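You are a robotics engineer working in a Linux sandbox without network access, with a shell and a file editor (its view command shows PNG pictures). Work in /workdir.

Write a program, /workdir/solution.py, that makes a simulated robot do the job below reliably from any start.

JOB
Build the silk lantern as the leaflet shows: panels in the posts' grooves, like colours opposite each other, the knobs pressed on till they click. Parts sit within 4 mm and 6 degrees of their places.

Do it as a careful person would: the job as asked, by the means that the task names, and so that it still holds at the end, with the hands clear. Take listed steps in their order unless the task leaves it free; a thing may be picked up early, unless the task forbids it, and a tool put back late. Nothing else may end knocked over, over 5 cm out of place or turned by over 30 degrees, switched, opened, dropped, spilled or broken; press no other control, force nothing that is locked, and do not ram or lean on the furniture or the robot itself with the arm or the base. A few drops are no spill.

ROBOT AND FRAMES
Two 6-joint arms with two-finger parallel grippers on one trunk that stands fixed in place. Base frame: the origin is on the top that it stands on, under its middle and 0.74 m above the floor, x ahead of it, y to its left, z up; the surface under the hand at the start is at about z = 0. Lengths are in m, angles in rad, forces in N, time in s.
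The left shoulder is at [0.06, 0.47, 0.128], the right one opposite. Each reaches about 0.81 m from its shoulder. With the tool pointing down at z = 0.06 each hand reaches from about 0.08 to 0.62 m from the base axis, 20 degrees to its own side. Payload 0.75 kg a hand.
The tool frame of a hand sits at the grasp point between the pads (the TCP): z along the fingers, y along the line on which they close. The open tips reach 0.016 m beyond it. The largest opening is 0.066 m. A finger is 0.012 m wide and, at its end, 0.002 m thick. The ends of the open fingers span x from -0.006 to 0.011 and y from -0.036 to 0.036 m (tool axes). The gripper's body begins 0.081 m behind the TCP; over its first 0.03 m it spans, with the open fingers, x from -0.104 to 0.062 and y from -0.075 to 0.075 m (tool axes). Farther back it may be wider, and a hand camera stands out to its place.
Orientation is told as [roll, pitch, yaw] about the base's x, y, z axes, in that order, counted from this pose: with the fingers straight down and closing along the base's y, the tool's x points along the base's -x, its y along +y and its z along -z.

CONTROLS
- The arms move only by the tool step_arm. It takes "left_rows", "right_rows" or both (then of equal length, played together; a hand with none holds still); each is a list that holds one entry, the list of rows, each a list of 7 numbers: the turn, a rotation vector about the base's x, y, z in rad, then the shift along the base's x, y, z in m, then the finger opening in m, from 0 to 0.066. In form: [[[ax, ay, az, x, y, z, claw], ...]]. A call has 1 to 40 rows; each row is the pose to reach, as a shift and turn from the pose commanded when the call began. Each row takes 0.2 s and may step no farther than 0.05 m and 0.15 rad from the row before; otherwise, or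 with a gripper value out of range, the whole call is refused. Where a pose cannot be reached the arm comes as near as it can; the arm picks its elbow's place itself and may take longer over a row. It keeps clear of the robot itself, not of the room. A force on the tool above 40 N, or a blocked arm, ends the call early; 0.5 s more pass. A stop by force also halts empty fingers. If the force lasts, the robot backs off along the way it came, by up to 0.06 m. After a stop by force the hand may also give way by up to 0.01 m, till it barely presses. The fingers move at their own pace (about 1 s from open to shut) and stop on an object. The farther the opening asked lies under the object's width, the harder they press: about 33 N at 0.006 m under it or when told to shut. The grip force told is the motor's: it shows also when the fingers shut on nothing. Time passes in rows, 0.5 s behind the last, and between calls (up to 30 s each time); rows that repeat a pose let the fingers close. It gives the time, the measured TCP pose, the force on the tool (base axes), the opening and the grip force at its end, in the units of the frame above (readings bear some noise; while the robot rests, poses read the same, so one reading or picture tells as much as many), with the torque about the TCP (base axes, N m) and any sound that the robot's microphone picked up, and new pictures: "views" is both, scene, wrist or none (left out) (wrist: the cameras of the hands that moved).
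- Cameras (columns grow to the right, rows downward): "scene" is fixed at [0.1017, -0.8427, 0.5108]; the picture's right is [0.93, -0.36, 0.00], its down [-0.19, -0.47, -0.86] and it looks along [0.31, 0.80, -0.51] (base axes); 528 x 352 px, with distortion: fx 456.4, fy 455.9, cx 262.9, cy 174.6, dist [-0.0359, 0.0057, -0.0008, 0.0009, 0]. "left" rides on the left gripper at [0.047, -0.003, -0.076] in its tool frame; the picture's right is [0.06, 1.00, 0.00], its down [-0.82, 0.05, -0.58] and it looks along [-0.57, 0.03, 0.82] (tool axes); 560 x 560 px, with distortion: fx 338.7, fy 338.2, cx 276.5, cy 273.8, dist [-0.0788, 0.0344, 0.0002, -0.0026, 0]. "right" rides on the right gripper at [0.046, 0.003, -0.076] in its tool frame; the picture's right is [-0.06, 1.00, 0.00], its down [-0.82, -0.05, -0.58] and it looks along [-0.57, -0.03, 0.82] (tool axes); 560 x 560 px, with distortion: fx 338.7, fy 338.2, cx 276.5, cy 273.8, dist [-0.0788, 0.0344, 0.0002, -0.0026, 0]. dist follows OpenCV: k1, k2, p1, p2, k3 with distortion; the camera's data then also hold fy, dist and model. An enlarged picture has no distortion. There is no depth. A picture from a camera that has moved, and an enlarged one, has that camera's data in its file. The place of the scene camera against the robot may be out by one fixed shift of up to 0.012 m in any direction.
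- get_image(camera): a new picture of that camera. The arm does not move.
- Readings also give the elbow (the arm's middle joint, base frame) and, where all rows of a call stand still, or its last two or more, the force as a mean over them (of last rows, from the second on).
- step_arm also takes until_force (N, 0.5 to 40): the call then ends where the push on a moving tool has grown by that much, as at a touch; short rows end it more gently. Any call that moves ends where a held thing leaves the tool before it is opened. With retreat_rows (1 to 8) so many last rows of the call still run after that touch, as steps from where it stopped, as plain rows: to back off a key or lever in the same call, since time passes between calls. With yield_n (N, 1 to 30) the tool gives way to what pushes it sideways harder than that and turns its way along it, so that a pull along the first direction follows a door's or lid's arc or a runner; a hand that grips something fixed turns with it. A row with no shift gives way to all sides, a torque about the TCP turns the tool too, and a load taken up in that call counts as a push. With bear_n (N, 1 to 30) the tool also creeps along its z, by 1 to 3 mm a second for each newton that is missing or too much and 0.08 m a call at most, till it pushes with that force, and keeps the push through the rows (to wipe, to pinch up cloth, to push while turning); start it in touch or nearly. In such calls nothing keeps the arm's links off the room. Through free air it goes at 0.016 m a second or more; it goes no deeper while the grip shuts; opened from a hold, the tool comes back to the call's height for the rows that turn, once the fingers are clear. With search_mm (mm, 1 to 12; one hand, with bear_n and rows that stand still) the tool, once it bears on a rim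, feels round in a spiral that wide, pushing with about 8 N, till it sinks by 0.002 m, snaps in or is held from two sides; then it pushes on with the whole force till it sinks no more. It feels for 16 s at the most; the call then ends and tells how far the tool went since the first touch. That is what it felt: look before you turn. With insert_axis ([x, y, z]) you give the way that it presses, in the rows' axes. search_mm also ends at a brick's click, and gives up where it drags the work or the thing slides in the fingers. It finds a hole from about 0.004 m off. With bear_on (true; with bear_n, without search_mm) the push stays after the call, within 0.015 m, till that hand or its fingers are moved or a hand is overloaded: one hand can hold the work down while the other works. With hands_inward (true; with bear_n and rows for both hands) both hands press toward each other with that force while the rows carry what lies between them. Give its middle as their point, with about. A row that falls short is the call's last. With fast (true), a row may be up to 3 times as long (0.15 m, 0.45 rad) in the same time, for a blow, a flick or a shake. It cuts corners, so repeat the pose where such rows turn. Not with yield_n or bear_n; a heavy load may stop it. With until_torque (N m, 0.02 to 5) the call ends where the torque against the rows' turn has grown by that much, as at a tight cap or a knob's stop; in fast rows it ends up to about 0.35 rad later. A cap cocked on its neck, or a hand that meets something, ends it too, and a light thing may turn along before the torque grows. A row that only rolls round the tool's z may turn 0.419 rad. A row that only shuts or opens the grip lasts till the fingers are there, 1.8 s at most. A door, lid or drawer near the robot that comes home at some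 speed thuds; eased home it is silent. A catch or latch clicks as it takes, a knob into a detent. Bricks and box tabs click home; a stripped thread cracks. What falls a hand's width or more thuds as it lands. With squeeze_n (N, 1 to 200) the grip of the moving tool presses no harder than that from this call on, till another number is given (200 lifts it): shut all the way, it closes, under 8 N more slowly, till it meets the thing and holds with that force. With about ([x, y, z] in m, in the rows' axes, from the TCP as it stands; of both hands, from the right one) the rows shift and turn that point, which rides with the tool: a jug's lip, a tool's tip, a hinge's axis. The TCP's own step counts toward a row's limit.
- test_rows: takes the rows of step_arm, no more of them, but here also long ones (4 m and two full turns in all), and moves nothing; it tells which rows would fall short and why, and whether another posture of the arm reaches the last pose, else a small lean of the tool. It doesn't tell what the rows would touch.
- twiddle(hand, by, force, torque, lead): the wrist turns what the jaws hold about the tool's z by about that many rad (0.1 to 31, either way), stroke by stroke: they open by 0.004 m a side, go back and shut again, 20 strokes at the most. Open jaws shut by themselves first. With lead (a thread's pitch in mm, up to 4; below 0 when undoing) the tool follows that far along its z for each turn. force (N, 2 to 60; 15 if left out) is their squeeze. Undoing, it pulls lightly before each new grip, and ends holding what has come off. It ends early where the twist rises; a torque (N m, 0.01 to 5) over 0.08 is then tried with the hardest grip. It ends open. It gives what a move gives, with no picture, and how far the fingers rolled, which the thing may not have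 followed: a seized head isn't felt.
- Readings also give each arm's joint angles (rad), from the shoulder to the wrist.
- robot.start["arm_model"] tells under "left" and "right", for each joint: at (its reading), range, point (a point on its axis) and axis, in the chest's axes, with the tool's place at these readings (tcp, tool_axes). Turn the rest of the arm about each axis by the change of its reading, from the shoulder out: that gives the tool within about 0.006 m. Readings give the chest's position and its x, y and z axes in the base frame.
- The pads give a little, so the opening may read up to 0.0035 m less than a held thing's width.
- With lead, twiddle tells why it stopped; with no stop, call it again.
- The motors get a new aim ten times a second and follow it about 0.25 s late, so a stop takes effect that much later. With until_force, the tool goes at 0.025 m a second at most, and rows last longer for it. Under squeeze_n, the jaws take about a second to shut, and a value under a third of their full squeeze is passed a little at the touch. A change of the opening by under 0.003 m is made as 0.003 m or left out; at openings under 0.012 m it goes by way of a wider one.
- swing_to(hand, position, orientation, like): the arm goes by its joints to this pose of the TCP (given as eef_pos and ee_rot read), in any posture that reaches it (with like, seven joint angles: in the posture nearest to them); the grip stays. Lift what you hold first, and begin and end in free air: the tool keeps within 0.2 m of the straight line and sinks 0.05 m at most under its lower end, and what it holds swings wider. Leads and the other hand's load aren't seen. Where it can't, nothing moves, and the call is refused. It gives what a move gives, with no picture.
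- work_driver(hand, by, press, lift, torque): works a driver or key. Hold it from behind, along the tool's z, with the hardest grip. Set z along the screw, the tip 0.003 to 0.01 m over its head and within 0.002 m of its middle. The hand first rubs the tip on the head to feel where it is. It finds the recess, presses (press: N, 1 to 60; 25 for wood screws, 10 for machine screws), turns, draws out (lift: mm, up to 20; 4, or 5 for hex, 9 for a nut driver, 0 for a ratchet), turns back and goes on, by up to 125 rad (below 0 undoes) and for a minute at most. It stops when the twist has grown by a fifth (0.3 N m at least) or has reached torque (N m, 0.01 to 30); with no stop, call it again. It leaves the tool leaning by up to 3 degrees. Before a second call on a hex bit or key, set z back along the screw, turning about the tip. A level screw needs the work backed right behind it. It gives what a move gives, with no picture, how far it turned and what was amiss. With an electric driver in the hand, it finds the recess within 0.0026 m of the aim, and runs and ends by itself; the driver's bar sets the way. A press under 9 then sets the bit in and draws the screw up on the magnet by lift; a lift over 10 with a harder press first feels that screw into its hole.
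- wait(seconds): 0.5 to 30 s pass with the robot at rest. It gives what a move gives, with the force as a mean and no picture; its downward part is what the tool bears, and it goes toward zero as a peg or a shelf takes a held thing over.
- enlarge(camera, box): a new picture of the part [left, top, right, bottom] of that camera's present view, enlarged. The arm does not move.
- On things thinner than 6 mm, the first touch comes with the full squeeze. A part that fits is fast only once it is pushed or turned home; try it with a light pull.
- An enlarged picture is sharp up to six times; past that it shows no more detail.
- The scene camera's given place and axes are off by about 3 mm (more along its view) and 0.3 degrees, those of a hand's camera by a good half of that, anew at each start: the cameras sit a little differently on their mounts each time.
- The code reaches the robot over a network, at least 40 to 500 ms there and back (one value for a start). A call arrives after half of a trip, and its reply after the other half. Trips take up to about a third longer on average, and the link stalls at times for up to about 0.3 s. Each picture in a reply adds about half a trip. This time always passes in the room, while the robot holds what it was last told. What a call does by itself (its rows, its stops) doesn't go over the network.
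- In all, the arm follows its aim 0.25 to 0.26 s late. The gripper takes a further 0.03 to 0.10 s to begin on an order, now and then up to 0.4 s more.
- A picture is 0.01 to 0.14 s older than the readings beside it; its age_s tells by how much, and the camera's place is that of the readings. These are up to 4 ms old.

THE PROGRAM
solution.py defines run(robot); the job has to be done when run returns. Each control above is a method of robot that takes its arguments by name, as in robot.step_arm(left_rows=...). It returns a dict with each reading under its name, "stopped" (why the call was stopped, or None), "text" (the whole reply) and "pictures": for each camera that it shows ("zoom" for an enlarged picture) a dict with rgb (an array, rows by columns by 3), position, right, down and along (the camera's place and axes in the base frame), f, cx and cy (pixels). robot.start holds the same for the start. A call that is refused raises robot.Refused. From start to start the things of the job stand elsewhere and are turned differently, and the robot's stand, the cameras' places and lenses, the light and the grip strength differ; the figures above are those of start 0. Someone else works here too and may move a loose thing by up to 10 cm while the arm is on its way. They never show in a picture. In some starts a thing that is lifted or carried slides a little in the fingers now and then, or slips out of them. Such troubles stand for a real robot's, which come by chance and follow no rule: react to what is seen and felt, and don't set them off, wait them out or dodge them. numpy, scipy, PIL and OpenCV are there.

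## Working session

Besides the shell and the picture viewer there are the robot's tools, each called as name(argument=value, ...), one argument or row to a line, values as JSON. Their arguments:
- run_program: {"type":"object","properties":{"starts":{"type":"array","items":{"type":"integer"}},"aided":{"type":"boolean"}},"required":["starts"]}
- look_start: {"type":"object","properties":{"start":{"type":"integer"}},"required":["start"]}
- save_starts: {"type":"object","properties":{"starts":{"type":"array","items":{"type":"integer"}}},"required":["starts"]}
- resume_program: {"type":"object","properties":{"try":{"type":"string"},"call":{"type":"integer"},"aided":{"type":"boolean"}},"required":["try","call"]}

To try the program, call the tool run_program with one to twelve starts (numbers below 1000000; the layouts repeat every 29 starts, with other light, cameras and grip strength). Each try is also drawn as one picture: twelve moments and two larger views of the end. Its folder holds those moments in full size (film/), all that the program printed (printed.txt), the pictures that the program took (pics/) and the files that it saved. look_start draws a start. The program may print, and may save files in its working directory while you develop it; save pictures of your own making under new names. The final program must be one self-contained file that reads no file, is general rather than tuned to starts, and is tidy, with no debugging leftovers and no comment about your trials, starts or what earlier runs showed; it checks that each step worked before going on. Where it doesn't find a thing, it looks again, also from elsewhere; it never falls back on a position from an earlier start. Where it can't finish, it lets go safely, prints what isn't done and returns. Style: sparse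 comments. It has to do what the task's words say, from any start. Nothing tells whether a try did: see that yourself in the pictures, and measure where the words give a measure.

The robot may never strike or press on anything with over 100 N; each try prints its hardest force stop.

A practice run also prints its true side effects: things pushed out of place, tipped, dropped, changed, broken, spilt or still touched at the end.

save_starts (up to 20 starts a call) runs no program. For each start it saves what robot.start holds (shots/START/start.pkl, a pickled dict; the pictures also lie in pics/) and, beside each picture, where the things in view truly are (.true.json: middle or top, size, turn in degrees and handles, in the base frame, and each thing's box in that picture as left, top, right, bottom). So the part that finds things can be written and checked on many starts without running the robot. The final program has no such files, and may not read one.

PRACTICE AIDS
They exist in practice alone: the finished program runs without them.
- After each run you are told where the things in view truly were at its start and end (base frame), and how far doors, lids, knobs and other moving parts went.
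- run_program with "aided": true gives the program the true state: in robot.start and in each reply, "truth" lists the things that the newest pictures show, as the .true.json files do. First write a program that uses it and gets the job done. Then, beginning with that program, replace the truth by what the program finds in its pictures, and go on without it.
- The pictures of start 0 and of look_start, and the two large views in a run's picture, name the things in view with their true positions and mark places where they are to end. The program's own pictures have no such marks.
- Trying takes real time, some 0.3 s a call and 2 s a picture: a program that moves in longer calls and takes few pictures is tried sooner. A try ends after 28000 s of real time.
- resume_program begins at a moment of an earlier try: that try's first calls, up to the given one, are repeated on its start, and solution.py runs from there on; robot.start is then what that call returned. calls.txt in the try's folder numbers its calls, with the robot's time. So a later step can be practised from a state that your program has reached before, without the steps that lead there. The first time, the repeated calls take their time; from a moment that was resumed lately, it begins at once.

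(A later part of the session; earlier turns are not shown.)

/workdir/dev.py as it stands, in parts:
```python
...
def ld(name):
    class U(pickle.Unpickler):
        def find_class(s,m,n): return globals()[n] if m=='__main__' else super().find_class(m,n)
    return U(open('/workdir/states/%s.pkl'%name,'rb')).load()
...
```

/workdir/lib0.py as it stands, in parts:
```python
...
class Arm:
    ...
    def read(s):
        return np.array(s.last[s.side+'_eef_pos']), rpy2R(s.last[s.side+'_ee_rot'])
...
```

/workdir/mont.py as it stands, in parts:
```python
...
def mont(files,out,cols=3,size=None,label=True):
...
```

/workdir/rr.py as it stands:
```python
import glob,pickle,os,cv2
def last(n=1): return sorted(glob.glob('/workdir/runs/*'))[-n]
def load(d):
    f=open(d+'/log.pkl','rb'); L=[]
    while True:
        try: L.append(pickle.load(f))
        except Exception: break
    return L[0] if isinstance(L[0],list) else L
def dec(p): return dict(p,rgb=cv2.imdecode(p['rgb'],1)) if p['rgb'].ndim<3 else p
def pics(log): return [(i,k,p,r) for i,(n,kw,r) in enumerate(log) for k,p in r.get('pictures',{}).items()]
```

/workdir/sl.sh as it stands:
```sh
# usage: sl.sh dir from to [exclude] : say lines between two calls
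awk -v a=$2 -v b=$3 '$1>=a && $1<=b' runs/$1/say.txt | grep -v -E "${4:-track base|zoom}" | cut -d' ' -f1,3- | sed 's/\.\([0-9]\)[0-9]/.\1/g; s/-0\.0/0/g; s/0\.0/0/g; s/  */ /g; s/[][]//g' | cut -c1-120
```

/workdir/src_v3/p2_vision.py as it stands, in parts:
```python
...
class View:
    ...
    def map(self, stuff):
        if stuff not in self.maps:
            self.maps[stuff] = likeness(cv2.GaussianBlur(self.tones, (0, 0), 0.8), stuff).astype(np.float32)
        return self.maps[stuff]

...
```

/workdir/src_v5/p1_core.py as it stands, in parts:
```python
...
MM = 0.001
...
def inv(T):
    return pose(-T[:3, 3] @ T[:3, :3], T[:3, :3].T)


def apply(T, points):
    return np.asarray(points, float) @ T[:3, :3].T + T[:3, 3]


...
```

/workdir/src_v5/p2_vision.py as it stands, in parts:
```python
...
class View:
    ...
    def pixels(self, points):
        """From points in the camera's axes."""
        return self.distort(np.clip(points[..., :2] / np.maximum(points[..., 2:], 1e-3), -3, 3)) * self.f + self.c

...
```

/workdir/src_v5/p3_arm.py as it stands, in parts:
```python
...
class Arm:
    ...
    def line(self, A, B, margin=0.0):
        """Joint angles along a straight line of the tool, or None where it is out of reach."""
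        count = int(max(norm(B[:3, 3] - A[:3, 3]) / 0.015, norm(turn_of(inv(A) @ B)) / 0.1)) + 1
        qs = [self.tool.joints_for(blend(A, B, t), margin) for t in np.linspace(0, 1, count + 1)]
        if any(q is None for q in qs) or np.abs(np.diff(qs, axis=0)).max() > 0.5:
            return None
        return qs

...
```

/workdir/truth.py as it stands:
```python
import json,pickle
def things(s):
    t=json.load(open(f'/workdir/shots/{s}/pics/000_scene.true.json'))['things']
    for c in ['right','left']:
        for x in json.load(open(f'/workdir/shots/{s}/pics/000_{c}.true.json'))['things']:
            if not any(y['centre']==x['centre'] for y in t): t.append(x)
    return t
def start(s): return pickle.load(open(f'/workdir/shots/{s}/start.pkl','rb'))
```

```bash
cd /workdir && cat src/p3_arm.py
```

```text
# ---------------------------------------------------------------- the arms

WIDE = 0.066
FAR = 0.05


def read_pose(reply, side):
    return pose(reply[side + '_eef_pos'], Rotation.from_euler('xyz', reply[side + '_ee_rot']).as_matrix() @ TOOL_DOWN)


def picture_pose(picture):
    U, _, V = np.linalg.svd(np.array([picture['right'], picture['down'], picture['along']], float).T)
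    return pose(picture['position'], U @ V)


def gap_table(shape, poses, others):
    """The distance, up to FAR, from a shape at each of these poses to each of the other (shape, pose) pairs."""
    table = np.full((len(poses), len(others)), FAR)
    for gap, (other, T) in zip(table.T, others):
        rel = inv(T) @ poses
        R, p = rel[:, :3, :3], rel[:, :3, 3]
        near = other.distance(R @ shape.middle + p) < shape.radius + FAR
        near[near] = shape.distance(((other.middle - p[near])[:, None] @ R[near])[:, 0]) < other.radius + FAR if near.any() else []
        if near.any():
            R, p = R[near], p[near, None]
            gap[near] = np.minimum(other.distance(shape.cloud @ R.transpose(0, 2, 1) + p).min(1),
                                   shape.distance((other.cloud - p) @ R).min(1)).clip(max=FAR)
    return table


def gaps(shape, poses, others):
    return gap_table(shape, poses, others).min(1, initial=FAR)


class Arm:
    """Moves one arm by joint angles, leading each joint by as much as weight and friction hold it back."""

    STICK = np.array([2.8, 6.9, 4.8, 3.6, 3.5, 2.8]) * 1e-3
    DROOP = np.array([0, 20.0, 7.5, 8.5, 7.0, 0]) * 1e-3

    def __init__(self, robot, world, side):
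        self.robot, self.world, self.side = robot, world, side
        self.chain = Chain(robot.start, side)
        self.command, self.in_step = read_pose(robot.start, side), False
        self.q = self.chain.solve(self.command)
        stand = Node(world, 'stand', None, pose(), spread(0.3, 2.5))
        self.tool = ToolNode(world, side, stand, self.chain, self.q)
        mount = inv(self.command) @ picture_pose(robot.start['pictures'][side])
        self.camera = Node(world, 'camera', self.tool, mount, spread(0.2, (1.8, 1.8, 3)))
        self.camera.table = []
        self.fingers = [Node(world, 'finger', self.tool, pose(), shape=finger_shape(s)) for s in (-1, 1)]
        self.palm = Node(world, 'palm', self.tool, pose(), shape=palm_shape())
        self.links = [Node(world, 'link', None, pose(), shape=plain_shape((-42, -45, -45), (42, 45, 300), BLACK)) for _ in 'ab']
        self.learned, self.way = np.zeros((2, 6)), np.zeros(6)
        self.claw, self.held, self.sounds = WIDE, None, ''
        self.note(robot.start)

    def note(self, reply):
        self.reply = reply
        self.sounds += reply.get('heard') or ''
        q = self.chain.solve(read_pose(reply, self.side))
        self.world.joints_moved(self.tool, q)
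        self.stand_at(q, reply[self.side + '_opening'])

    def stand_at(self, q, opening):
        self.q = self.tool.q = q
        self.opening = opening
        for sign, finger in zip((-1, 1), self.fingers):
            finger.T = pose(Y * sign * (opening + 1.5 * MM * (self.claw == 0)) / 2)
        for link, T in zip(self.links, self.link_poses(q)):
            link.T = T

    @contextlib.contextmanager
    def imagine(self, q, opening):
        before = self.q, self.opening
        self.stand_at(q, opening)
        try:
            yield
        finally:
            self.stand_at(*before)

    def link_poses(self, q):
        _, axes, points = self.chain.links(q)
        along = unit(points[2:4] - points[1:3])
        return [pose(p, np.c_[np.cross(axes[1], z), axes[1], z]) for p, z in zip(points[1:3], along)]

    def pose(self):
        return self.tool.pose()

    def force(self):
        return np.array(self.reply[self.side + '_ft_force'])

    def pads(self):
        """The middle of the pads, as a pose in the held part."""
        return inv(self.held.T) @ pose(Z * 6 * MM)

    def lead(self, q, way):
        droop = np.r_[0, self.tool.loads(q), 0] * self.DROOP
        learned = self.learned.mean(0) + way * (self.learned[1] - self.learned[0]) / 2
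        return way * (self.STICK + 0.32 * np.abs(droop)) - droop + learned

    def resume(self):
        """Sets the commanded pose anew, since it is unknown at the start and after a stop."""
        T = self.chain.forward(self.q + self.lead(self.q, 0))
        angles = Rotation.from_matrix(T[:3, :3] @ TOOL_DOWN.T).as_euler('xyz')
        try:
            self.note(self.robot.swing_to(hand=self.side, position=T[:3, 3].tolist(), orientation=angles.tolist(),
                                          like=list(self.reply[self.side + '_joint angles'])))
        except self.robot.Refused:
            return
        self.command, self.in_step = T, not self.reply['stopped']

    def send(self, commands, **options):
        """Plays commanded joint angles, a row each. False if the call was stopped."""
        commands = self.spaced(commands)
        for first in range(0, len(commands), 40):
            poses = [self.chain.forward(q) for q in commands[first:first + 40]]
            back = self.command[:3, :3].T
            rows = [np.r_[turn_of(T[:3, :3] @ back), T[:3, 3] - self.command[:3, 3], self.claw].tolist() for T in poses]
            self.note(self.robot.step_arm(**{self.side + '_rows': [rows]}, **options))
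            self.command = poses[-1]
            cut_short = self.reply['stopped'] or 'out of reach' in self.reply['text']
            if cut_short:
                self.command, self.in_step = read_pose(self.reply, self.side), False
            self.check_grip()
            if cut_short:
                return False
        return True

    def check_grip(self):
        if self.held and (self.reply['stopped'] or self.reply[self.side + '_grip_force'] < 6):
            self.note(self.robot.wait(seconds=1.5))
        if self.held and self.opening < 1.5 * MM:
            part, self.held = self.held, None
            fall = apply(part.pose(), part.shape.cloud)[:, 2].min()
            self.world.place(part, None, shifted(part.pose(), -Z * fall), np.zeros(6))
            raise Astray(part, 'slipped out of the hand')

    def spaced(self, commands):
        """Adds rows wherever one would step too far."""
        out, last = [], self.chain.solve(self.command)
        for q in commands:
            A, B = self.chain.forward(last), self.chain.forward(q)
            count = max(norm(B[:3, 3] - A[:3, 3]) / 0.042, norm(turn_of(inv(A) @ B)) / 0.13, np.abs(q - last).max() / 0.13, 1)
            out += list(np.linspace(last, q, int(np.ceil(count)) + 1)[1:])
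            last = q
        return out

    def follow(self, path, step=0.03, learn=0.5, rest=0, **options):
        """Goes through the joint angles of path in rows of at most step (m), easing in and out."""
        if not self.in_step:
            self.resume()
        points = [self.q]
        for q in path:
            A, B = self.chain.forward(points[-1]), self.chain.forward(q)
            count = max(norm(B[:3, 3] - A[:3, 3]) / step, norm(q - points[-1]) / min(0.11, 8 * step), 1)
            leg = np.linspace(points[-1], q, int(np.ceil(count)) + 1)
            if step > 0.012 and np.abs(leg[1] - leg[0]).max() > 0.02 and len(path) < 8:
                leg = np.r_[leg[:1], [0.6 * leg[0] + 0.4 * leg[1]], leg[1:-1], q + np.outer((0.45, 0.15, 0), leg[-2] - q)]
            points += list(leg[1:])
        way, commands = self.way, []
        for before, q in zip(points, points[1:]):
            way = np.clip(way + (q - before) / 0.8e-3, -1, 1)
            commands.append(q + self.lead(q, way))
        self.way = way
        arrived = self.send(commands + commands[-1:] * rest, **options)
        if arrived and self.in_step:
            miss = learn * np.clip(points[-1] - self.q, -0.012, 0.012) * np.abs(way)
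            self.learned = np.clip(self.learned + miss * np.where(np.array([way < 0, way > 0]), 1, 0.3), -0.02, 0.02)
        return arrived

    def grip(self, claw, squeeze=200):
        if not self.in_step:
            self.resume()
        self.claw = claw
        self.note(self.robot.step_arm(**{self.side + '_rows': [[[0, 0, 0, 0, 0, 0, claw]] * 2]}, squeeze_n=squeeze))

    def straight(self, T, step=0.012, **options):
        """Moves the tool along a straight line, as far as it reaches."""
        A = self.pose()
        for share in (1, 0.8, 0.6, 0.4, 0.2):
            path = self.line(A, blend(A, T, share), -0.03)
            if path is not None:
                return self.follow(path[1:], step, **options) and share == 1
        return False

    def rise(self, height, step=0.012):
        return self.straight(shifted(self.pose(), Z * height), step, learn=0)

    def glide(self, poses):
        """Goes through poses just above the table in short moves, keeping to their height."""
        lift = 0
        for A, B in zip(poses, poses[1:]):
            for share in np.linspace(0, 1, int(norm((A - B)[:3, 3]) / 0.012) + 2)[1:]:
                T = blend(A, B, share)
                arrived = self.straight(shifted(T, Z * lift), 0.005, learn=0.3)
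                lift += 0.7 * MM * (not arrived or self.force()[2] > 10) - 0.5 * np.clip((self.pose() - T)[2, 3], -2 * MM, 2 * MM)
                say('  glide', (self.pose() - T)[:3, 3] / MM, lift / MM, self.force())

    def settle(self, T, points, within, tries=8, above=Z):
        """Comes down on the pose T until these points of the tool are near their places, seen from above.

        Each joint arrives the way that it will go on. It sticks and jumps, so this takes a few tries.
        """
        for count in range(tries):
            q = self.tool.joints_for(T)
            if self.chain.room(q) < -0.03:
                raise Trouble('a place is out of reach of the %s arm' % self.side)
            down = q - self.tool.joints_for(shifted(T, above * 4 * MM))
            back = q - np.sign(down) * np.maximum(np.abs(down), 0.005)
            self.follow([back, back, q], step=0.0015, learn=0.6 if count == 0 else 0.3)
            miss = norm(np.cross(apply(self.pose(), points) - apply(T, points), above)).max()
            if miss < within * (1 + 0.12 * count):
                break
        return miss

    def look(self):
        self.view = View(self.robot.get_image(camera=self.side)['pictures'][self.side], self.camera).balance(self.world)
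        return self.view

    def zoom(self, points, least=110):
        """An enlarged picture round these points, or None if they are out of view."""
        seen = apply(inv(self.camera.pose()), points)
        pixels = self.view.pixels(seen)
        pixels = pixels[self.view.inside(pixels, 0) & (seen[:, 2] > 0)]
        if not len(pixels):
            return None
        size = np.clip(np.ptp(pixels, axis=0).max() + 30, least, self.view.size.min())
        corner = np.clip((pixels.min(0) + pixels.max(0) - size) / 2, 0, self.view.size - size)
        box = [int(v) for v in (*corner, *(corner + size))]
        view = View(self.robot.enlarge(camera=self.side, box=box)['pictures']['zoom'], self.camera)
        return view.balance(self.world)

    # ------------------------------------------------------------ free paths

    def hand(self, T, opening):
        """The (shape, pose) of the fingers and the palm, with the tool at T."""
        return [(f.shape, T @ pose(Y * sign * opening / 2)) for f, sign in zip(self.fingers, (-1, 1))] + [(self.palm.shape, T)]

    def clearances(self, qs, ignore=(), opening=None, load=None, floor=0.0):
        """How far each piece of the arm is from each thing, at each of these joint angles. load is (body, its pose in the tool)."""
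        if load is None and self.held and self.held not in ignore:
            load = self.held, self.held.T
        tools = np.array([self.tool.pose_at(q) for q in qs])
        links = np.array([self.link_poses(q) for q in qs])
        hand = self.hand(tools, max(self.opening, self.claw) if opening is None else opening)
        parts = [(*piece, extra) for piece, extra in zip(hand, (0, 0, 6 * MM))] + [(self.links[1].shape, links[:, 1], 10 * MM)]
        if load:
            parts.append((load[0].shape, tools @ load[1], 0))
        others = [(b.shape, b.pose()) for b in self.world.bodies()
                  if not (b.within(self.tool) or b in self.links or b in ignore or (load and b is load[0]))]
        others += self.world.keep_out.values()
        tables = []
        for shape, poses, extra in parts:
            lowest = (poses[:, 2, :3] @ shape.cloud.T).min(1) + poses[:, 2, 3]
            tables.append(np.c_[gap_table(shape, poses, others), lowest - floor] - extra)
        return np.hstack(tables)

    def clearance(self, *arguments, **options):
        return self.clearances(*arguments, **options).min(1)

    def route(self, goal, margin=0.022):
        """A joint path to the goal that keeps clear of things, and of the table where it can."""
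        ends = np.array([self.q, goal])
        for floor in (0.07, 0.03, 0.0):
            if (self.clearance(ends, floor=floor) >= np.minimum(self.clearance(ends), margin)).all():
                break
        end_gaps = self.clearances(ends, floor=floor) - 1.5 * MM

        def free(a, b):
            qs = np.linspace(a, b, int(norm(a - b) / 0.035) + 2)
            away = np.maximum(norm(qs[:, None] - ends) - 0.15, 0)
            need = np.minimum((end_gaps + 0.04 * away[..., None]).min(1), margin)
            return all((self.clearances(qs[k::4], floor=floor) >= need[k::4]).all() for k in (2, 0, 1, 3) if k < len(qs))

        for extra in (0.015, 0):
            end_gaps = np.minimum(end_gaps, end_gaps.min(1, keepdims=True) + extra)
            path = list(ends) if free(*ends) else self.detour(ends, free)
            if path:
                return (self.lowered(path, free) if self.held else path)[1:]
        raise Trouble('no free way for the %s arm' % self.side)

    def detour(self, ends, free):
        trees = [[[q]] for q in ends]
        for count in range(450):
            mine, other = trees[count % 2], trees[1 - count % 2]
            if count < 40 or RNG.random() < 0.3:
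                T = self.chain.forward(mine[RNG.integers(len(mine))][-1])
                q = self.chain.solve(shifted(T, RNG.normal(size=3) * 0.03 + Z * RNG.uniform(0, 0.15)))
            else:
                q = ends[0] + RNG.random() * (ends[1] - ends[0]) + RNG.normal(size=6) * 0.4
            q = np.clip(q, self.chain.low + 0.06, self.chain.high - 0.06)
            branch = min(mine, key=lambda path: norm(path[-1] - q))
            q = branch[-1] + (q - branch[-1]) * min(1, 0.6 / (norm(q - branch[-1]) + 1e-9))
            if not free(branch[-1], q):
                continue
            mine.append(branch + [q])
            rest = min(other, key=lambda path: norm(path[-1] - q))
            if free(q, rest[-1]):
                path = (mine[-1] + rest[::-1])[::1 if count % 2 == 0 else -1]
                short = path[:1]
                while len(path) > 1:
                    k = next(k for k in range(len(path) - 1, 0, -1) if k == 1 or free(path[0], path[k]))
                    path = path[k:]
                    short.append(path[0])
                return short
        return None

    def lowered(self, path, free):
        """Bends a path so that the load stays low and well inside the table."""
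        middle = apply(self.held.T, self.held.shape.middle)

        def risk(a, b):
            points = np.array([apply(self.chain.forward(q), middle) for q in np.linspace(a, b, 6)])
            outside = norm(points[:, :2] - np.clip(points[:, :2], (0.24, -0.35), (0.42, 0.05)))
            danger = 1 + (points[:, 2] / 0.17) ** 3 + (outside / 0.07) ** 2
            return (norm(np.diff(points, axis=0)) + 0.01 * norm(a - b)) @ (danger[1:] + danger[:-1])

        for _ in range(2):
            k = np.argmax(norm(np.diff(path, axis=0)))
            if norm(path[k + 1] - path[k]) > 0.6:
                path.insert(k + 1, (path[k] + path[k + 1]) / 2)
        for k in np.tile(np.arange(1, len(path) - 1), 120):
            a, q, b = path[k - 1:k + 2]
            new = q + RNG.random() ** 2 * (RNG.normal(size=6) * (0.1, 0.12, 0.12, 0.3, 0.2, 0.3) + ((a + b) / 2 - q) * RNG.random())
            if self.chain.room(new) > 0.05 and risk(a, new) + risk(new, b) < 0.995 * (risk(a, q) + risk(q, b)) and free(a, new) and free(new, b):
                path[k] = new
        return path

    def travel(self, goal):
        if goal is None:
            raise Trouble('a place is out of reach of the %s arm' % self.side)
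        for _ in range(3):
            if self.follow(self.route(goal), learn=0.25):
                return
            self.rise(0.02)
        raise Trouble('the %s arm is held up' % self.side)

    def strain(self, T):
        """How awkward a pose is for the arm; infinite where it is out of reach."""
        true = self.chain.solve(inv(self.tool.parent.pose()) @ T)
        q = true - self.tool.T[:6]
        room = np.minimum(q - self.chain.low, self.chain.high - q)
        if room.min() < 0.035:
            return np.inf
        return np.exp(-room / (0.1, 0.1, 0.15, 0.1, 0.08, 0.15)).sum() + 0.1 * q[3] ** 2 + 0.02 * q[5] ** 2

    def line(self, A, B, margin=0.0):
        """Joint angles along a straight line of the tool, or None where it is out of reach."""
        count = int(max(norm(B[:3, 3] - A[:3, 3]) / 0.015, norm(turn_of(inv(A) @ B)) / 0.1)) + 1
        qs = [self.tool.joints_for(blend(A, B, t), margin) for t in np.linspace(0, 1, count + 1)]
        if any(q is None for q in qs) or np.abs(np.diff(qs, axis=0)).max() > 0.5:
            return None
        return qs

    def viewpoint(self, target, distance, way, within, floor, ignore):
        """Joint angles from which the camera sees the target along about this way."""
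        aim = self.camera.T[:3, :3] @ unit([0, -0.2, 1])
        out = target - self.chain.shoulder
        found = []
        for lean, side, roll, scale in RNG.uniform((-1.4, -0.5, -2.9, 0.88), (0.3, 0.5, 2.9, 1.12), (900, 4)):
            R = rot_z(np.arctan2(out[1], out[0])) @ rot_y(lean) @ rot_x(side) @ rot_z(roll) @ TOOL_DOWN
            off = np.arccos(np.clip(R @ aim @ unit(way), -1, 1))
            if off < within:
                q = self.tool.joints_for(pose(target - R @ (aim * distance * scale + self.camera.T[:3, 3]), R), 0.1)
                if q is not None:
                    found.append((2 * off + 0.35 * norm(q - self.q) + 2 * abs(scale - 1), q))
        for _, q in sorted(found, key=lambda pair: pair[0])[:60]:
            if self.clearance([q], floor=floor)[0] > 0.03 and self.sees(q, target, ignore):
                return q
        return None

    def sees(self, q, target, ignore):
        camera = self.tool.pose_at(q) @ self.camera.T
        others = [b for b in self.world.bodies() if not (b.within(self.tool) or b in self.links or b in ignore)]
        ray = apply(inv(camera), target)
        return cast(others, camera, ray[None] / ray[2])[0][0] > ray[2] - 0.015
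```

```bash
cd /workdir && ./sl.sh 049_start117 484 501 zoom | head -40; cat pv.py | head -30; rm -f v/a.png; python pv.py 049_start117 3 400 490 494 498; ls runs/049_start117/pics | tail -5; tail -22 runs/049_start117/calls.txt | cut -c1-110
```

```text
486 settled panel 0 0.5 -0.1 0 1.8 -0.1 0 1.5
488 track base 0.4 1.0 0.8 0.7 66 54 78 24 0.7 16640
490 gauge 0 0 1.2 1.2
490 sight 1.1 -9.1 -0.4 6.7 -0.6 10.5
490 stage 4.2 3.7 4.0 1.1 -0.1 -4.0 1.1 0.4 -4.2
492 track base 0.4 1.0 0.8 0.7 68 54 82 23 0.7 15400
494 gauge 0 0 1.2 1.2
494 sight 1.1 -9.1 -0.4 6.7 -0.6 10.5
494 stage 8.2 7.3 7.6 0.4 0.8 -8.0 0.4 1.2 -7.6
496 track base 0.4 1.0 0.8 0.8 71 54 83 19 0.6 15745
496 sight 1.1 -9.1 -0.4 6.7 -0.6 10.5
496 stage 15.0 13.8 13.9 0 0.6 -14.1 0 0.6 -13.9
498 track base 0.1 0 0.1 0.1 59 60 113 36 0.5 18096
498 track base 0.1 0 0.1 0.1 69 58 101 11 0.5 18495
498 track base 0.3 0 0.1 0 72 58 115 1 0.4 17070
498 note the base is not in its place
501 Traceback (most recent call last):
501 cpu 145.5 464
# pv.py dir cols size call...: montage of logged pictures (nearest picture at or after each call)
import sys
from rr import *; from mont import mont
L=load('runs/'+sys.argv[1]); ims=[]
import cv2
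for c in sys.argv[4:]:
    crop=None
    if ':' in c: c,crop=c.split(':'); crop=list(map(int,crop.split(',')))
    i=int(c)
    while not L[i][2].get('pictures'): i+=1
    im=dec(list(L[i][2]['pictures'].values())[0])['rgb'].copy()
    if crop: im=np.ascontiguousarray(im[crop[1]:crop[3],crop[0]:crop[2]])
    cv2.putText(im,str(i),(5,20),0,0.6,(255,0,0),2); ims.append(im)
mont(ims,'v/a.png',int(sys.argv[2]),int(sys.argv[3]))
545_zoom.png
547_right.json
547_right.png
549_right.json
549_right.png
480 1014.3 s enlarge
481 1015.0 s enlarge
482 1015.6 s enlarge
483 1019.0 s step_arm
484 1021.3 s step_arm
485 1023.5 s step_arm
486 1025.8 s step_arm
487 1027.7 s step_arm
488 1028.0 s get_image
489 1028.7 s enlarge
490 1029.3 s enlarge
491 1031.1 s step_arm
492 1031.5 s get_image
493 1032.3 s enlarge
494 1032.9 s enlarge
495 1034.5 s step_arm
496 1034.8 s get_image
497 1038.2 s step_arm
498 1038.6 s get_image
499 1040.8 s wait
500 1043.7 s step_arm
501 1045.1 s wait
```

View /workdir/v/a.png

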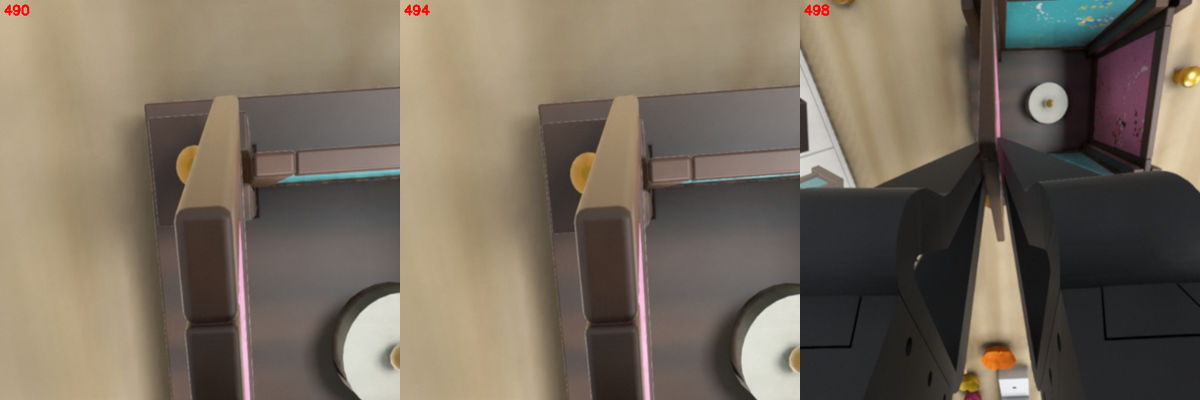

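```bash
cd /workdir && cat sv.py rp.py dev.py | head -120; OMP_NUM_THREADS=1 python - <<'EOF'
from rr import *
L=load('runs/049_start117')
for i in range(491,502):
    n,kw,r=L[i]
    print(i,n,r.get('clock'),r.get('right_eef_pos'),r.get('right_ee_rot'),r.get('right_ft_force'),r.get('right_opening'),[ (p.get('age_s')) for p in r.get('pictures',{}).values()])
EOF
```

```text
# sv.py run call... : pickles the Builder of that run's own code after each of these calls
import sys,os
RUN=sys.argv[1]; calls=sorted(map(int,sys.argv[2:]))
exec(open('rp.py').read().replace("exec(open('dev.py').read())","exec(open('dev.py').read()); _src=open('runs/'+sys.argv[1]+'/solution.py').read(); exec(_src.split('import pickle as _pk')[0]); _st={}; exec(_src[_src.index('SCEN='):] if 'SCEN=' in _src else _src[_src.index('SEED='):] if 'SEED=' in _src else '')"))
say=lambda *a:None
_g=Replay.__getattr__; _B=[]; _bi=Builder.__init__
def bi(s,r): _B.append(s); _bi(s,r)
Builder.__init__=bi
def ga(s,n):
    f=_g(s,n)
    def g(**kw):
        if s.i in calls:
            b=_B[0]
            for o in (b,b.left,b.right): o.robot=None; o.tb=None
            for v in b.views+[getattr(a,'view',b.views[0]) for a in (b.left,b.right)]: v.maps={}
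            pickle.dump(b,open('states/%s_%d.pkl'%(RUN,s.i),'wb'))
            for o in (b,b.left,b.right): o.robot=s
        return f(**kw)
    return g
Replay.__getattr__=ga
play('runs/'+RUN,max(calls))
exec(open('dev.py').read())
import traceback
class End(Exception): pass
class Replay:
    class Refused(Exception): pass
    def __init__(s,d,stop=10**9):
        s.L=load(d); s.i=0; s.stop=stop; s.start=s.L[0][2]
    def __getattr__(s,n):
        def g(**kw):
            if n=='test_rows': raise End('test_rows')
            s.i+=1
            if s.i>=len(s.L) or s.i>s.stop: raise End('end of log %d'%s.i)
            m,k,r=s.L[s.i]
            if m!=n: raise End('mismatch at %d: %s vs %s'%(s.i,n,m))
            if 'refused' in r: raise s.Refused(r['refused'])
            return dict(r,pictures={c:dec(p) for c,p in r.get('pictures',{}).items()})
        return g
def play(d,stop=10**9):
    global RNG
    RNG=np.random.default_rng(0)
    r=Replay(d,stop); b=Builder(r)
    try: b.build()
    except End as e: print(e)
    except Trouble as e: print('Trouble',e, r.i); b.tb=e.__traceback__
    return b
import sys,glob,pickle
for _f in sorted(glob.glob('/workdir/src/p*.py')): exec(compile(open(_f).read(),_f,'exec'))
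from rr import *; from mont import mont
from truth import things,start as start_of
def show(world,view,bodies,sc=1,crop=None):
    im=cv2.resize(view.rgb,None,fx=sc,fy=sc,interpolation=cv2.INTER_CUBIC)
    for b in bodies:
        m=Marks(world,view,b)
        if not len(m): continue
        m.measure(4); m.match(1.0)
        for u,q in zip(m.project()[0],m.quality): cv2.circle(im,tuple(int(round(((v+.5)*sc-.5)*16)) for v in u),14,(0,255,0) if q>.25 else (255,0,0),-1,cv2.LINE_AA,4)
    return im if crop is None else im[crop[1]*sc:crop[3]*sc,crop[0]*sc:crop[2]*sc]
np.set_printoptions(suppress=True,linewidth=200)
def say(*a): pass
def ld(name):
    class U(pickle.Unpickler):
        def find_class(s,m,n): return globals()[n] if m=='__main__' else super().find_class(m,n)
    return U(open('/workdir/states/%s.pkl'%name,'rb')).load()
def top(b,mark=(),sc=500):
    im=np.full((int(.9*sc),int(.66*sc),3),255,np.uint8)
    for n in b.world.bodies():
        if n.shape.stuff[0]!=BLACK:
            h=cv2.convexHull(((apply(n.pose(),n.shape.cloud)[:,:2]*(1,-1)+(0,.3))*sc).astype(np.int32)); cv2.polylines(im,[h],True,(255,0,0) if n in mark else (0,0,0))
    return im
def parked(b):
    for a in (b.left,b.right): a.stand_at(a.chain.solve(pose(a.chain.shoulder+(.24,0,.17),TOOL_DOWN)),.066); a.claw=.066
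491 step_arm 1031.1 [0.3543, -0.2226, 0.2596] [-0.001, 0.155, 1.569] [3.2, 2.9, 2.2] 0.0034 []
492 get_image None None None None None [0.036]
493 enlarge None None None None None [0.038]
494 enlarge None None None None None [0.023]
495 step_arm 1034.5 [0.3548, -0.2231, 0.2535] [-0.002, 0.157, 1.564] [2.1, 2.4, 4.3] 0.0034 []
496 get_image None None None None None [0.052]
497 step_arm 1038.2 [0.3501, -0.2144, 0.233] [-0.03, 0.117, 1.579] [-0.2, 7.2, 18.0] 0.0035 []
498 get_image None None None None None [0.054]
499 wait 1040.8 [0.3499, -0.2144, 0.2327] [-0.03, 0.117, 1.579] [0.7, 7.2, 17.8] 0.0034 []
500 step_arm 1043.7 [0.351, -0.2143, 0.2957] [-0.03, 0.119, 1.574] [-1.5, -2.0, -2.2] 0.0034 []
501 wait 1045.1 [0.3511, -0.2143, 0.2959] [-0.031, 0.119, 1.574] [-2.3, -2.3, -1.4] 0.0034 []
```

```bash
cd /workdir && grep -n "^KINDS" -B12 -A14 src/p5_grasps.py; ./sl.sh 049_start117 440 486 'zoom|track' | head -40; rm -f v/a.png; python pv.py 049_start117 2 600 496:140,0,480,340 498:140,0,480,340; OMP_NUM_THREADS=1 python - <<'EOF'
from rr import *
import numpy as np
L=load('runs/049_start117')
print(np.round(np.array(L[497][1]['right_rows'][0])[[0,-1]],4), L[497][2]['stopped'])
EOF
```

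```text
8-    It enters its seat at the height entry, lined up to within so much at its feet, and goes down by stages.
9-    """
10-
11-    def __init__(self, width, open_by, squeeze, lift, entry, within, stages, feet, turns, sights):
12-        self.width, self.open, self.squeeze, self.lift = width * MM, (width + open_by) * MM, squeeze, lift * MM
13-        self.entry, self.within, self.stages, self.feet = entry, within * MM, np.array(stages) * MM, np.array(feet) * MM
14-        self.turns, self.sights = turns, [points * MM for points in sights]
15-
16-
17-POST_TOP = SOCKET_FLOOR + POST_WOOD
18-PIN_TOP = SOCKET_FLOOR + POST_TIP
19-HOVER = 0.03
20:KINDS = {
21-    'candle': Kind(38, 24, 20, 35, BASE_TOP, 0.5, (6, 10, 15, 22), [(0, 0, 0)], 24, [square(22, 0)]),
22-    'post': Kind(20, 16, 30, 36, BASE_TOP, 0.45, (5.5, 9.5, 15, 22), square(10, 0), 1, [square(16, 0)]),
23-    'panel': Kind(5, 22, 30, 40, POST_TOP, 0.4, (4.2, 8.2, 15, 50, 115), [(-48, 0, 0), (48, 0, 0)], 2,
24-                  [square(16, 0, (-54, 0)), square(16, 0, (54, 0))]),
25-    'frame': Kind(28, 24, 200, 35, PIN_TOP, 0.7, (10, 14, 22), square(54, 0), 4, []),
26-    'knob': Kind(22, 20, 200, 30, PIN_TOP, 0.6, (6.5,), [(0, 0, 0)], 24, [square(16, 0)]),
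27-}
28-
29-
30-def grasp(point, yaw, lean, overlap):
31-    """The tool's pose in a part, with the fingertips overlap beyond the point. Lengths in mm.
32-
33-    At yaw 0 the camera is on the part's -x side; a lean above 0 tips the hand away from that side.
34-    """
449 grip panel 3.5 0.2 0.2 1.0 0
456 gauge -3.6 -0.2 2.0 1.0
456 sight 0 -0.1 0 -0.2 0 0
459 gauge -3.6 9.0 9.6 2.0 1.3 0.7
459 gauge 0.5 0.1 7.5 1.6 1.4 0.8
459 gauge 0 0 9.2 1.6 1.4 0.8
462 gauge 0 0 10 1.5 1.3 0.7
462 gauge 0.1 0 10.6 1.5 1.3 0.7
462 gauge 0 0 13.3 1.3 1.3 0.6
465 gauge 0 0 15.2 1.2 1.2 0.9
465 gauge 0.1 0 -0.1 1.2 1.1 1.1
469 gauge 0 0 1.2 1.1
469 sight 1.2 -9.2 -0.3 6.7 -0.5 10.6
474 gauge 0 0 1.2 1.2
476 sight 1.1 -9.1 -0.4 6.7 -0.6 10.5
480 gauge 0 0 1.2 1.2
482 sight 1.1 -9.1 -0.4 6.7 -0.6 10.5
486 settled panel 0 0.5 -0.1 0 1.8 -0.1 0 1.5
[[ 0.0073 -0.0056 -0.0005 -0.0008 -0.0008  0.0006  0.    ]
 [ 0.0035  0.0058 -0.      0.0009  0.0011 -0.0359  0.    ]] NoneTraceback (most recent call last):
  File "/workdir/pv.py", line 12, in <module>
    if crop: im=np.ascontiguousarray(im[crop[1]:crop[3],crop[0]:crop[2]])
                ^^
NameError: name 'np' is not defined
```

View /workdir/v/a.png

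```text
The path /workdir/v/a.png does not exist. Please provide a valid path.
```

```bash
cd /workdir && sed -i 's/^import cv2/import cv2, numpy as np/' pv.py && python pv.py 049_start117 3 420 458 459 465 488:140,0,480,340 496:140,0,480,340 498:140,0,480,340
```

```text
(no output)
```

View /workdir/v/a.png

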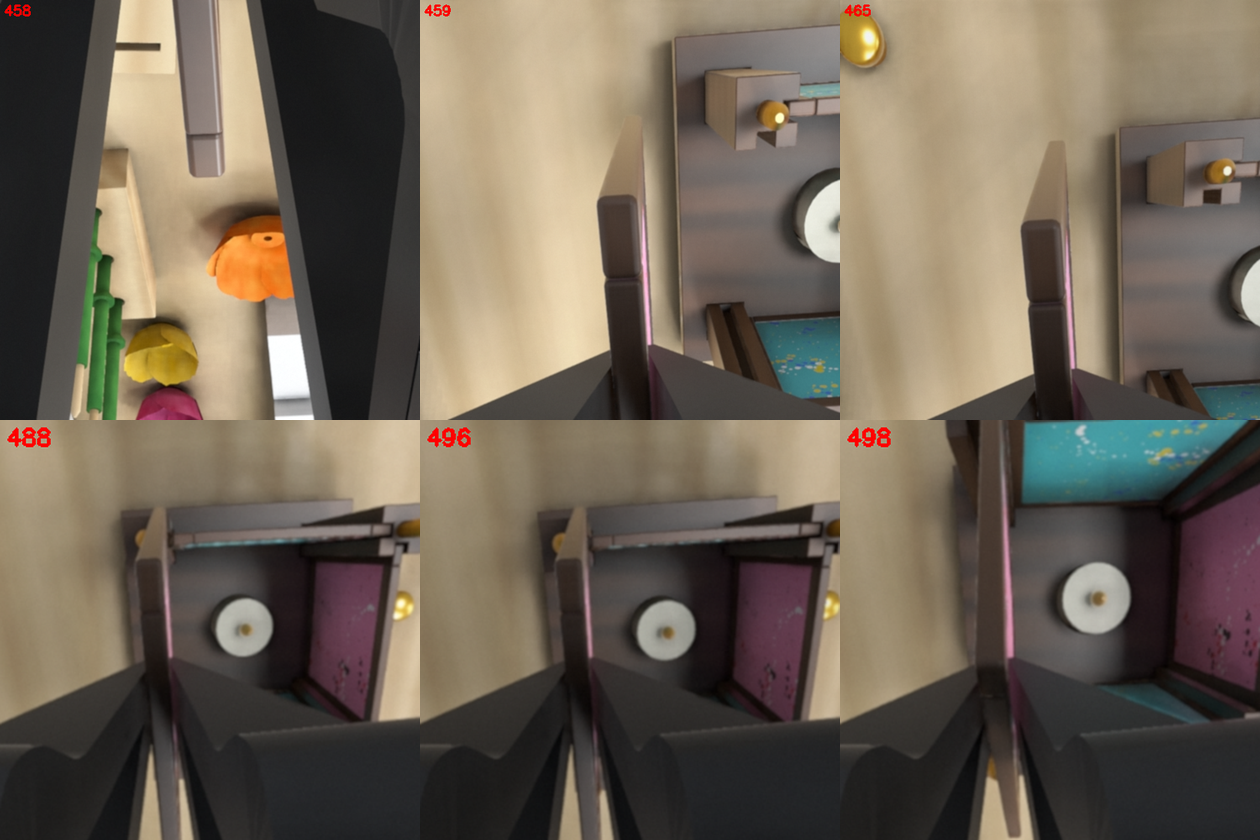

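```bash
cd /workdir && grep -n "^def bar_end" -A48 src/p2_vision.py; grep -n "^def panel_shape" -A16 src/p1_core.py; grep -n "^def grasps" -B14 -A26 src/p5_grasps.py; OMP_NUM_THREADS=1 timeout 500 python sv.py 049_start117 453 456 459 462 465 | tail -1
```

```text
486:def bar_end(views, T, corner, free, trust=0.0):
487-    """How far a corner of a held panel lies from its place: (the way across the line of sight, how far, how clearly).
488-
489-    The panel, at T in the camera, shows edge-on, as an even strip that stops at a free corner. A joint lies 9 mm
490-    inside each top corner. Views from different places differ only in what lies behind.
491-    """
492-    ray, outward = corner - inv(T)[:3, 3], np.sign(corner[0]) * X
493-    way = unit(np.cross(Y, ray))
494-    way *= np.sign(way @ outward)
495-    joint = ray - 9 * MM * outward
496-    joint = joint @ way * norm(ray) / (joint @ unit(ray)) if corner[2] else 0
497-    s, y = np.arange(-160, 161) * MM / 8, np.arange(-32, 33) * MM / 8
498-    points = apply(T, corner + s[:, None, None] * way + y[:, None] * Y)
499-    scores = np.array([end_scores(view, view.pixels(points), joint, free) for view in views])
500-    near = np.array([most(score, 5) for score in scores])
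501-    best = (near.mean(0) + trust * np.exp(-(s / 0.6 / MM) ** 4)).argmax()
502-    return way, s[(scores * (np.abs(s - s[best]) < 0.3 * MM)).argmax(1)].mean(), near[:, best].min()
503-
504-
505-def colour_match(world, view, body):
506-    """The share of the body's expected pixels that have its colours, and how many pixels those are."""
507-    T = view.pose()
508-    seen = apply(inv(T) @ body.pose(), body.shape.cloud)
509-    if seen[:, 2].max() < 0.02:
510-        return 0.0, 0
511-    pixels = view.pixels(seen[seen[:, 2] > 0.01])
512-    low, high = np.clip([pixels.min(0), pixels.max(0)], 0, view.size - 1)
513-    pixels, bodies = RNG.uniform(low, high, (1200, 2)), world.bodies()
514-    _, who, stuff = cast(bodies, T, view.rays(pixels), 0.25 * MM)
515-    mine = who == bodies.index(body)
516-    total = sum(view.shows(s, pixels[None, mine & (stuff == s)]).sum() for s in set(stuff[mine]))
517-    return total / max(mine.sum(), 1), int(mine.mean() * np.prod(high - low))
518-
519-
520-# ---------------------------------------------------------------- finding things on the table
521-
522-CELL = 2.5 * MM
523-
524-
525-def pattern(parts, heights, only=None):
526-    """Level cuts through (shape, pose) parts: where the chief material is (+) and just is not (-)."""
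527-    reach = int((max(norm(apply(T, shape.cloud)[:, :2]).max() for shape, T in parts) + 0.022) / CELL)
528-    grid = np.stack(np.meshgrid(*[np.arange(-reach, reach + 1) * CELL] * 2), -1)
529-    cuts = []
530-    for z in heights:
531-        points = np.concatenate([grid, np.full((*grid.shape[:2], 1), z)], -1)
532-        gap = np.concatenate([(apply(inv(T), points) @ shape.planes[..., :3].transpose(0, 2, 1)[:, None]
533-                               + shape.planes[:, None, None, :, 3]).max(-1) for shape, T in parts])
534-        stuffs = np.concatenate([shape.stuff for shape, _ in parts])
302:def panel_shape(colour):
303-    s = Shape()
304-    for low, high in (((-48, 0), (-39, 114)), ((39, 0), (48, 114)), ((-39, 0), (39, 9)), ((-39, 105), (39, 114))):
305-        s.box((low[0], -2.5, low[1]), (high[0], 2.5, high[1]), WOOD, edges=False)
306-    s.box((-39, -0.5, 9), (39, 0.5, 105), colour, edges=False)
307-    outline = [(-48, 0), (48, 0), (48, 114), (-48, 114)]
308-    for x, z in outline:
309-        s.edge((x, -2.5, z), (x, 2.5, z), 0.1)
310-    for y in (-1, 1):
311-        s.loop([(x, 2.5 * y, z) for x, z in outline])
312-        for depth in (2.5, 0.5):
313-            s.loop([(x, depth * y, z) for x, z in ((-39, 9), (39, 9), (39, 105), (-39, 105))], 0.25, border=True)
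314-    return s.done()
315-
316-
317-def frame_shape():
318-    s = Shape()
25-    'frame': Kind(28, 24, 200, 35, PIN_TOP, 0.7, (10, 14, 22), square(54, 0), 4, []),
26-    'knob': Kind(22, 20, 200, 30, PIN_TOP, 0.6, (6.5,), [(0, 0, 0)], 24, [square(16, 0)]),
27-}
28-
29-
30-def grasp(point, yaw, lean, overlap):
31-    """The tool's pose in a part, with the fingertips overlap beyond the point. Lengths in mm.
32-
33-    At yaw 0 the camera is on the part's -x side; a lean above 0 tips the hand away from that side.
34-    """
35-    R = rot_z(yaw) @ rot_y(lean * DEG) @ TOOL_DOWN
36-    return pose((rot_z(yaw) @ point - R @ (2.5, 0, 16 - overlap)) * MM, R)
37-
38-
39:def grasps(name):
40-    """The ways to hold a part for seating it, each with a cost."""
41-    turns = {'post': 4}.get(name, KINDS[name].turns)
42-    for k, lean in itertools.product(range(turns), (0, -8, 8, -15, 15, -23, 23, -32, 32, -42, 42, -52, 52)):
43-        yaw, cost, steep = 2 * np.pi * k / turns, (lean / 20) ** 2, abs(lean) > 40
44-        if name == 'candle':
45-            yield grasp((0, 0, 39), yaw, lean, 9), 0.5 * cost
46-        elif name == 'post':
47-            yield grasp((0, 0, 123), yaw, lean, 6 if steep else 12), cost
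48-        elif name == 'knob':
49-            yield grasp((0, 0, 18), yaw, lean, 5 if steep else 7), 0.5 * cost
50-        elif name == 'panel':
51-            if abs(lean) <= 15:
52-                yield grasp((-33 if lean > 10 else -27, 0, 109.5), yaw, lean, 11), cost * 2
53-        else:
54-            for side, (x, extra) in itertools.product((-54, 54), ((-22, 0), (-5, 0.5))):
55-                yield grasp((x, side, 7), yaw, lean, 4.5), cost + extra
56-
57-
58-def cross_grasps(name):
59-    """The ways to take a part that lies on its side, from above."""
60-    heights = {'post': (68, 40, 100, 15, 123), 'candle': (24, 38, 10), 'knob': (17,)}[name]
61-    for yaw, lean, z in itertools.product(np.arange(0, 360, 90 if name == 'post' else 30), (90, 70, 110, -90, -70, -110, 135, -135), heights):
62-        yield grasp((0, 0, z), yaw * DEG, lean, 5), (abs(lean) / 20 - 4.5) ** 2 + abs(z - heights[0]) / 50
63-
64-
65-def side_grasps():
end of log 466
```

```bash
cd /workdir && sed -n 455,484p src/p2_vision.py; cat > /tmp/o.py <<'EOF'
exec(open('dev.py').read())
L=load('runs/049_start117'); ims=[]
for st,calls in ((453,(454,455,456)),(459,(458,459)),(465,(464,465))):
    b=ld('049_start117_%d'%(466 if st==465 else st)) if False else ld('049_start117_%d'%st)
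    a=b.right; part=a.held
    for c in calls:
        if not L[c][2].get('pictures'): continue
        v=View(dec(list(L[c][2]['pictures'].values())[0]),a.camera)
        im=v.rgb.copy(); T=inv(a.camera.T)@part.T
        for x,z in ((-48,0),(48,0),(48,114),(-48,114),(39,114),(-39,114)):
            u=v.pixels(apply(T,np.array([(x,-4,z),(x,4,z)])*MM)).astype(int); cv2.line(im,tuple(map(int,u[0])),tuple(map(int,u[1])),(255,0,0) if z else (0,255,0),1)
        cv2.putText(im,'%d st%d'%(c,st),(5,20),0,0.7,(255,0,0),2); ims.append(im)
mont(ims,'v/a.png',4,380)
EOF
rm -f v/a.png; OMP_NUM_THREADS=1 python /tmp/o.py
```

```text
def most(values, span):
    return cv2.dilate(values, np.ones((span, 1)))[:, 0]


def end_scores(view, pixels, joint, free):
    """How much each row of a strip of pixels looks like the end of a bar. joint is how far inside it is jointed."""
    s = (np.arange(len(pixels)) - len(pixels) // 2) * MM / 8
    tones = cv2.GaussianBlur(pick_up(view.tones, pixels), (0, 0), 1.5)
    slopes = norm(np.gradient(cv2.blur(tones, (7, 1)), axis=0))
    across, outside = slopes[:, [24, 32, 40]].min(1), np.minimum(most(slopes[:, 3], 7), most(slopes[:, 61], 7))
    along = norm(np.gradient(cv2.blur(tones, (1, 7)), axis=1))
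    sides = np.minimum(along[:, 6:18].max(1), along[:, 47:59].max(1))
    middle = median_filter(tones[:, 24:41].mean(1), (25, 1))
    step = np.pad(norm(middle[14:] - middle[:-14]), 7)

    def level(values, at, span=1):
        return np.interp(s + at, s, cv2.blur(values / (values + 0.012), (1, span))[:, 0])

    if not free:
        across = cv2.GaussianBlur(across, (1, 0), 0, sigmaY=3)[:, 0]
    score = level(across, 0) - 0.5 * (s / 0.02) ** 2 + 0.4 * step / (step + 0.2)
    if joint:
        score += 0.8 * level(most(across, 7), joint) - 0.6 * level(most(across, max(1, int(-8 * joint / MM) - 20)), joint / 2)
    if free:
        score += 0.7 * (level(sides, -2.2 * MM, 24) - level(sides, 2.2 * MM, 24))
        score -= np.interp(s - 8 * MM, s, np.clip(most(step, 101) * 2 - 0.4, 0, 1))
        score -= 0.4 * np.clip(1.5 * outside / (across + 0.005) - 0.5, 0, 1)
    score[(across < np.maximum(most(across, 7), 0.002)) | ~view.inside(pixels[:, 32], 12)] = 0
    return score
```

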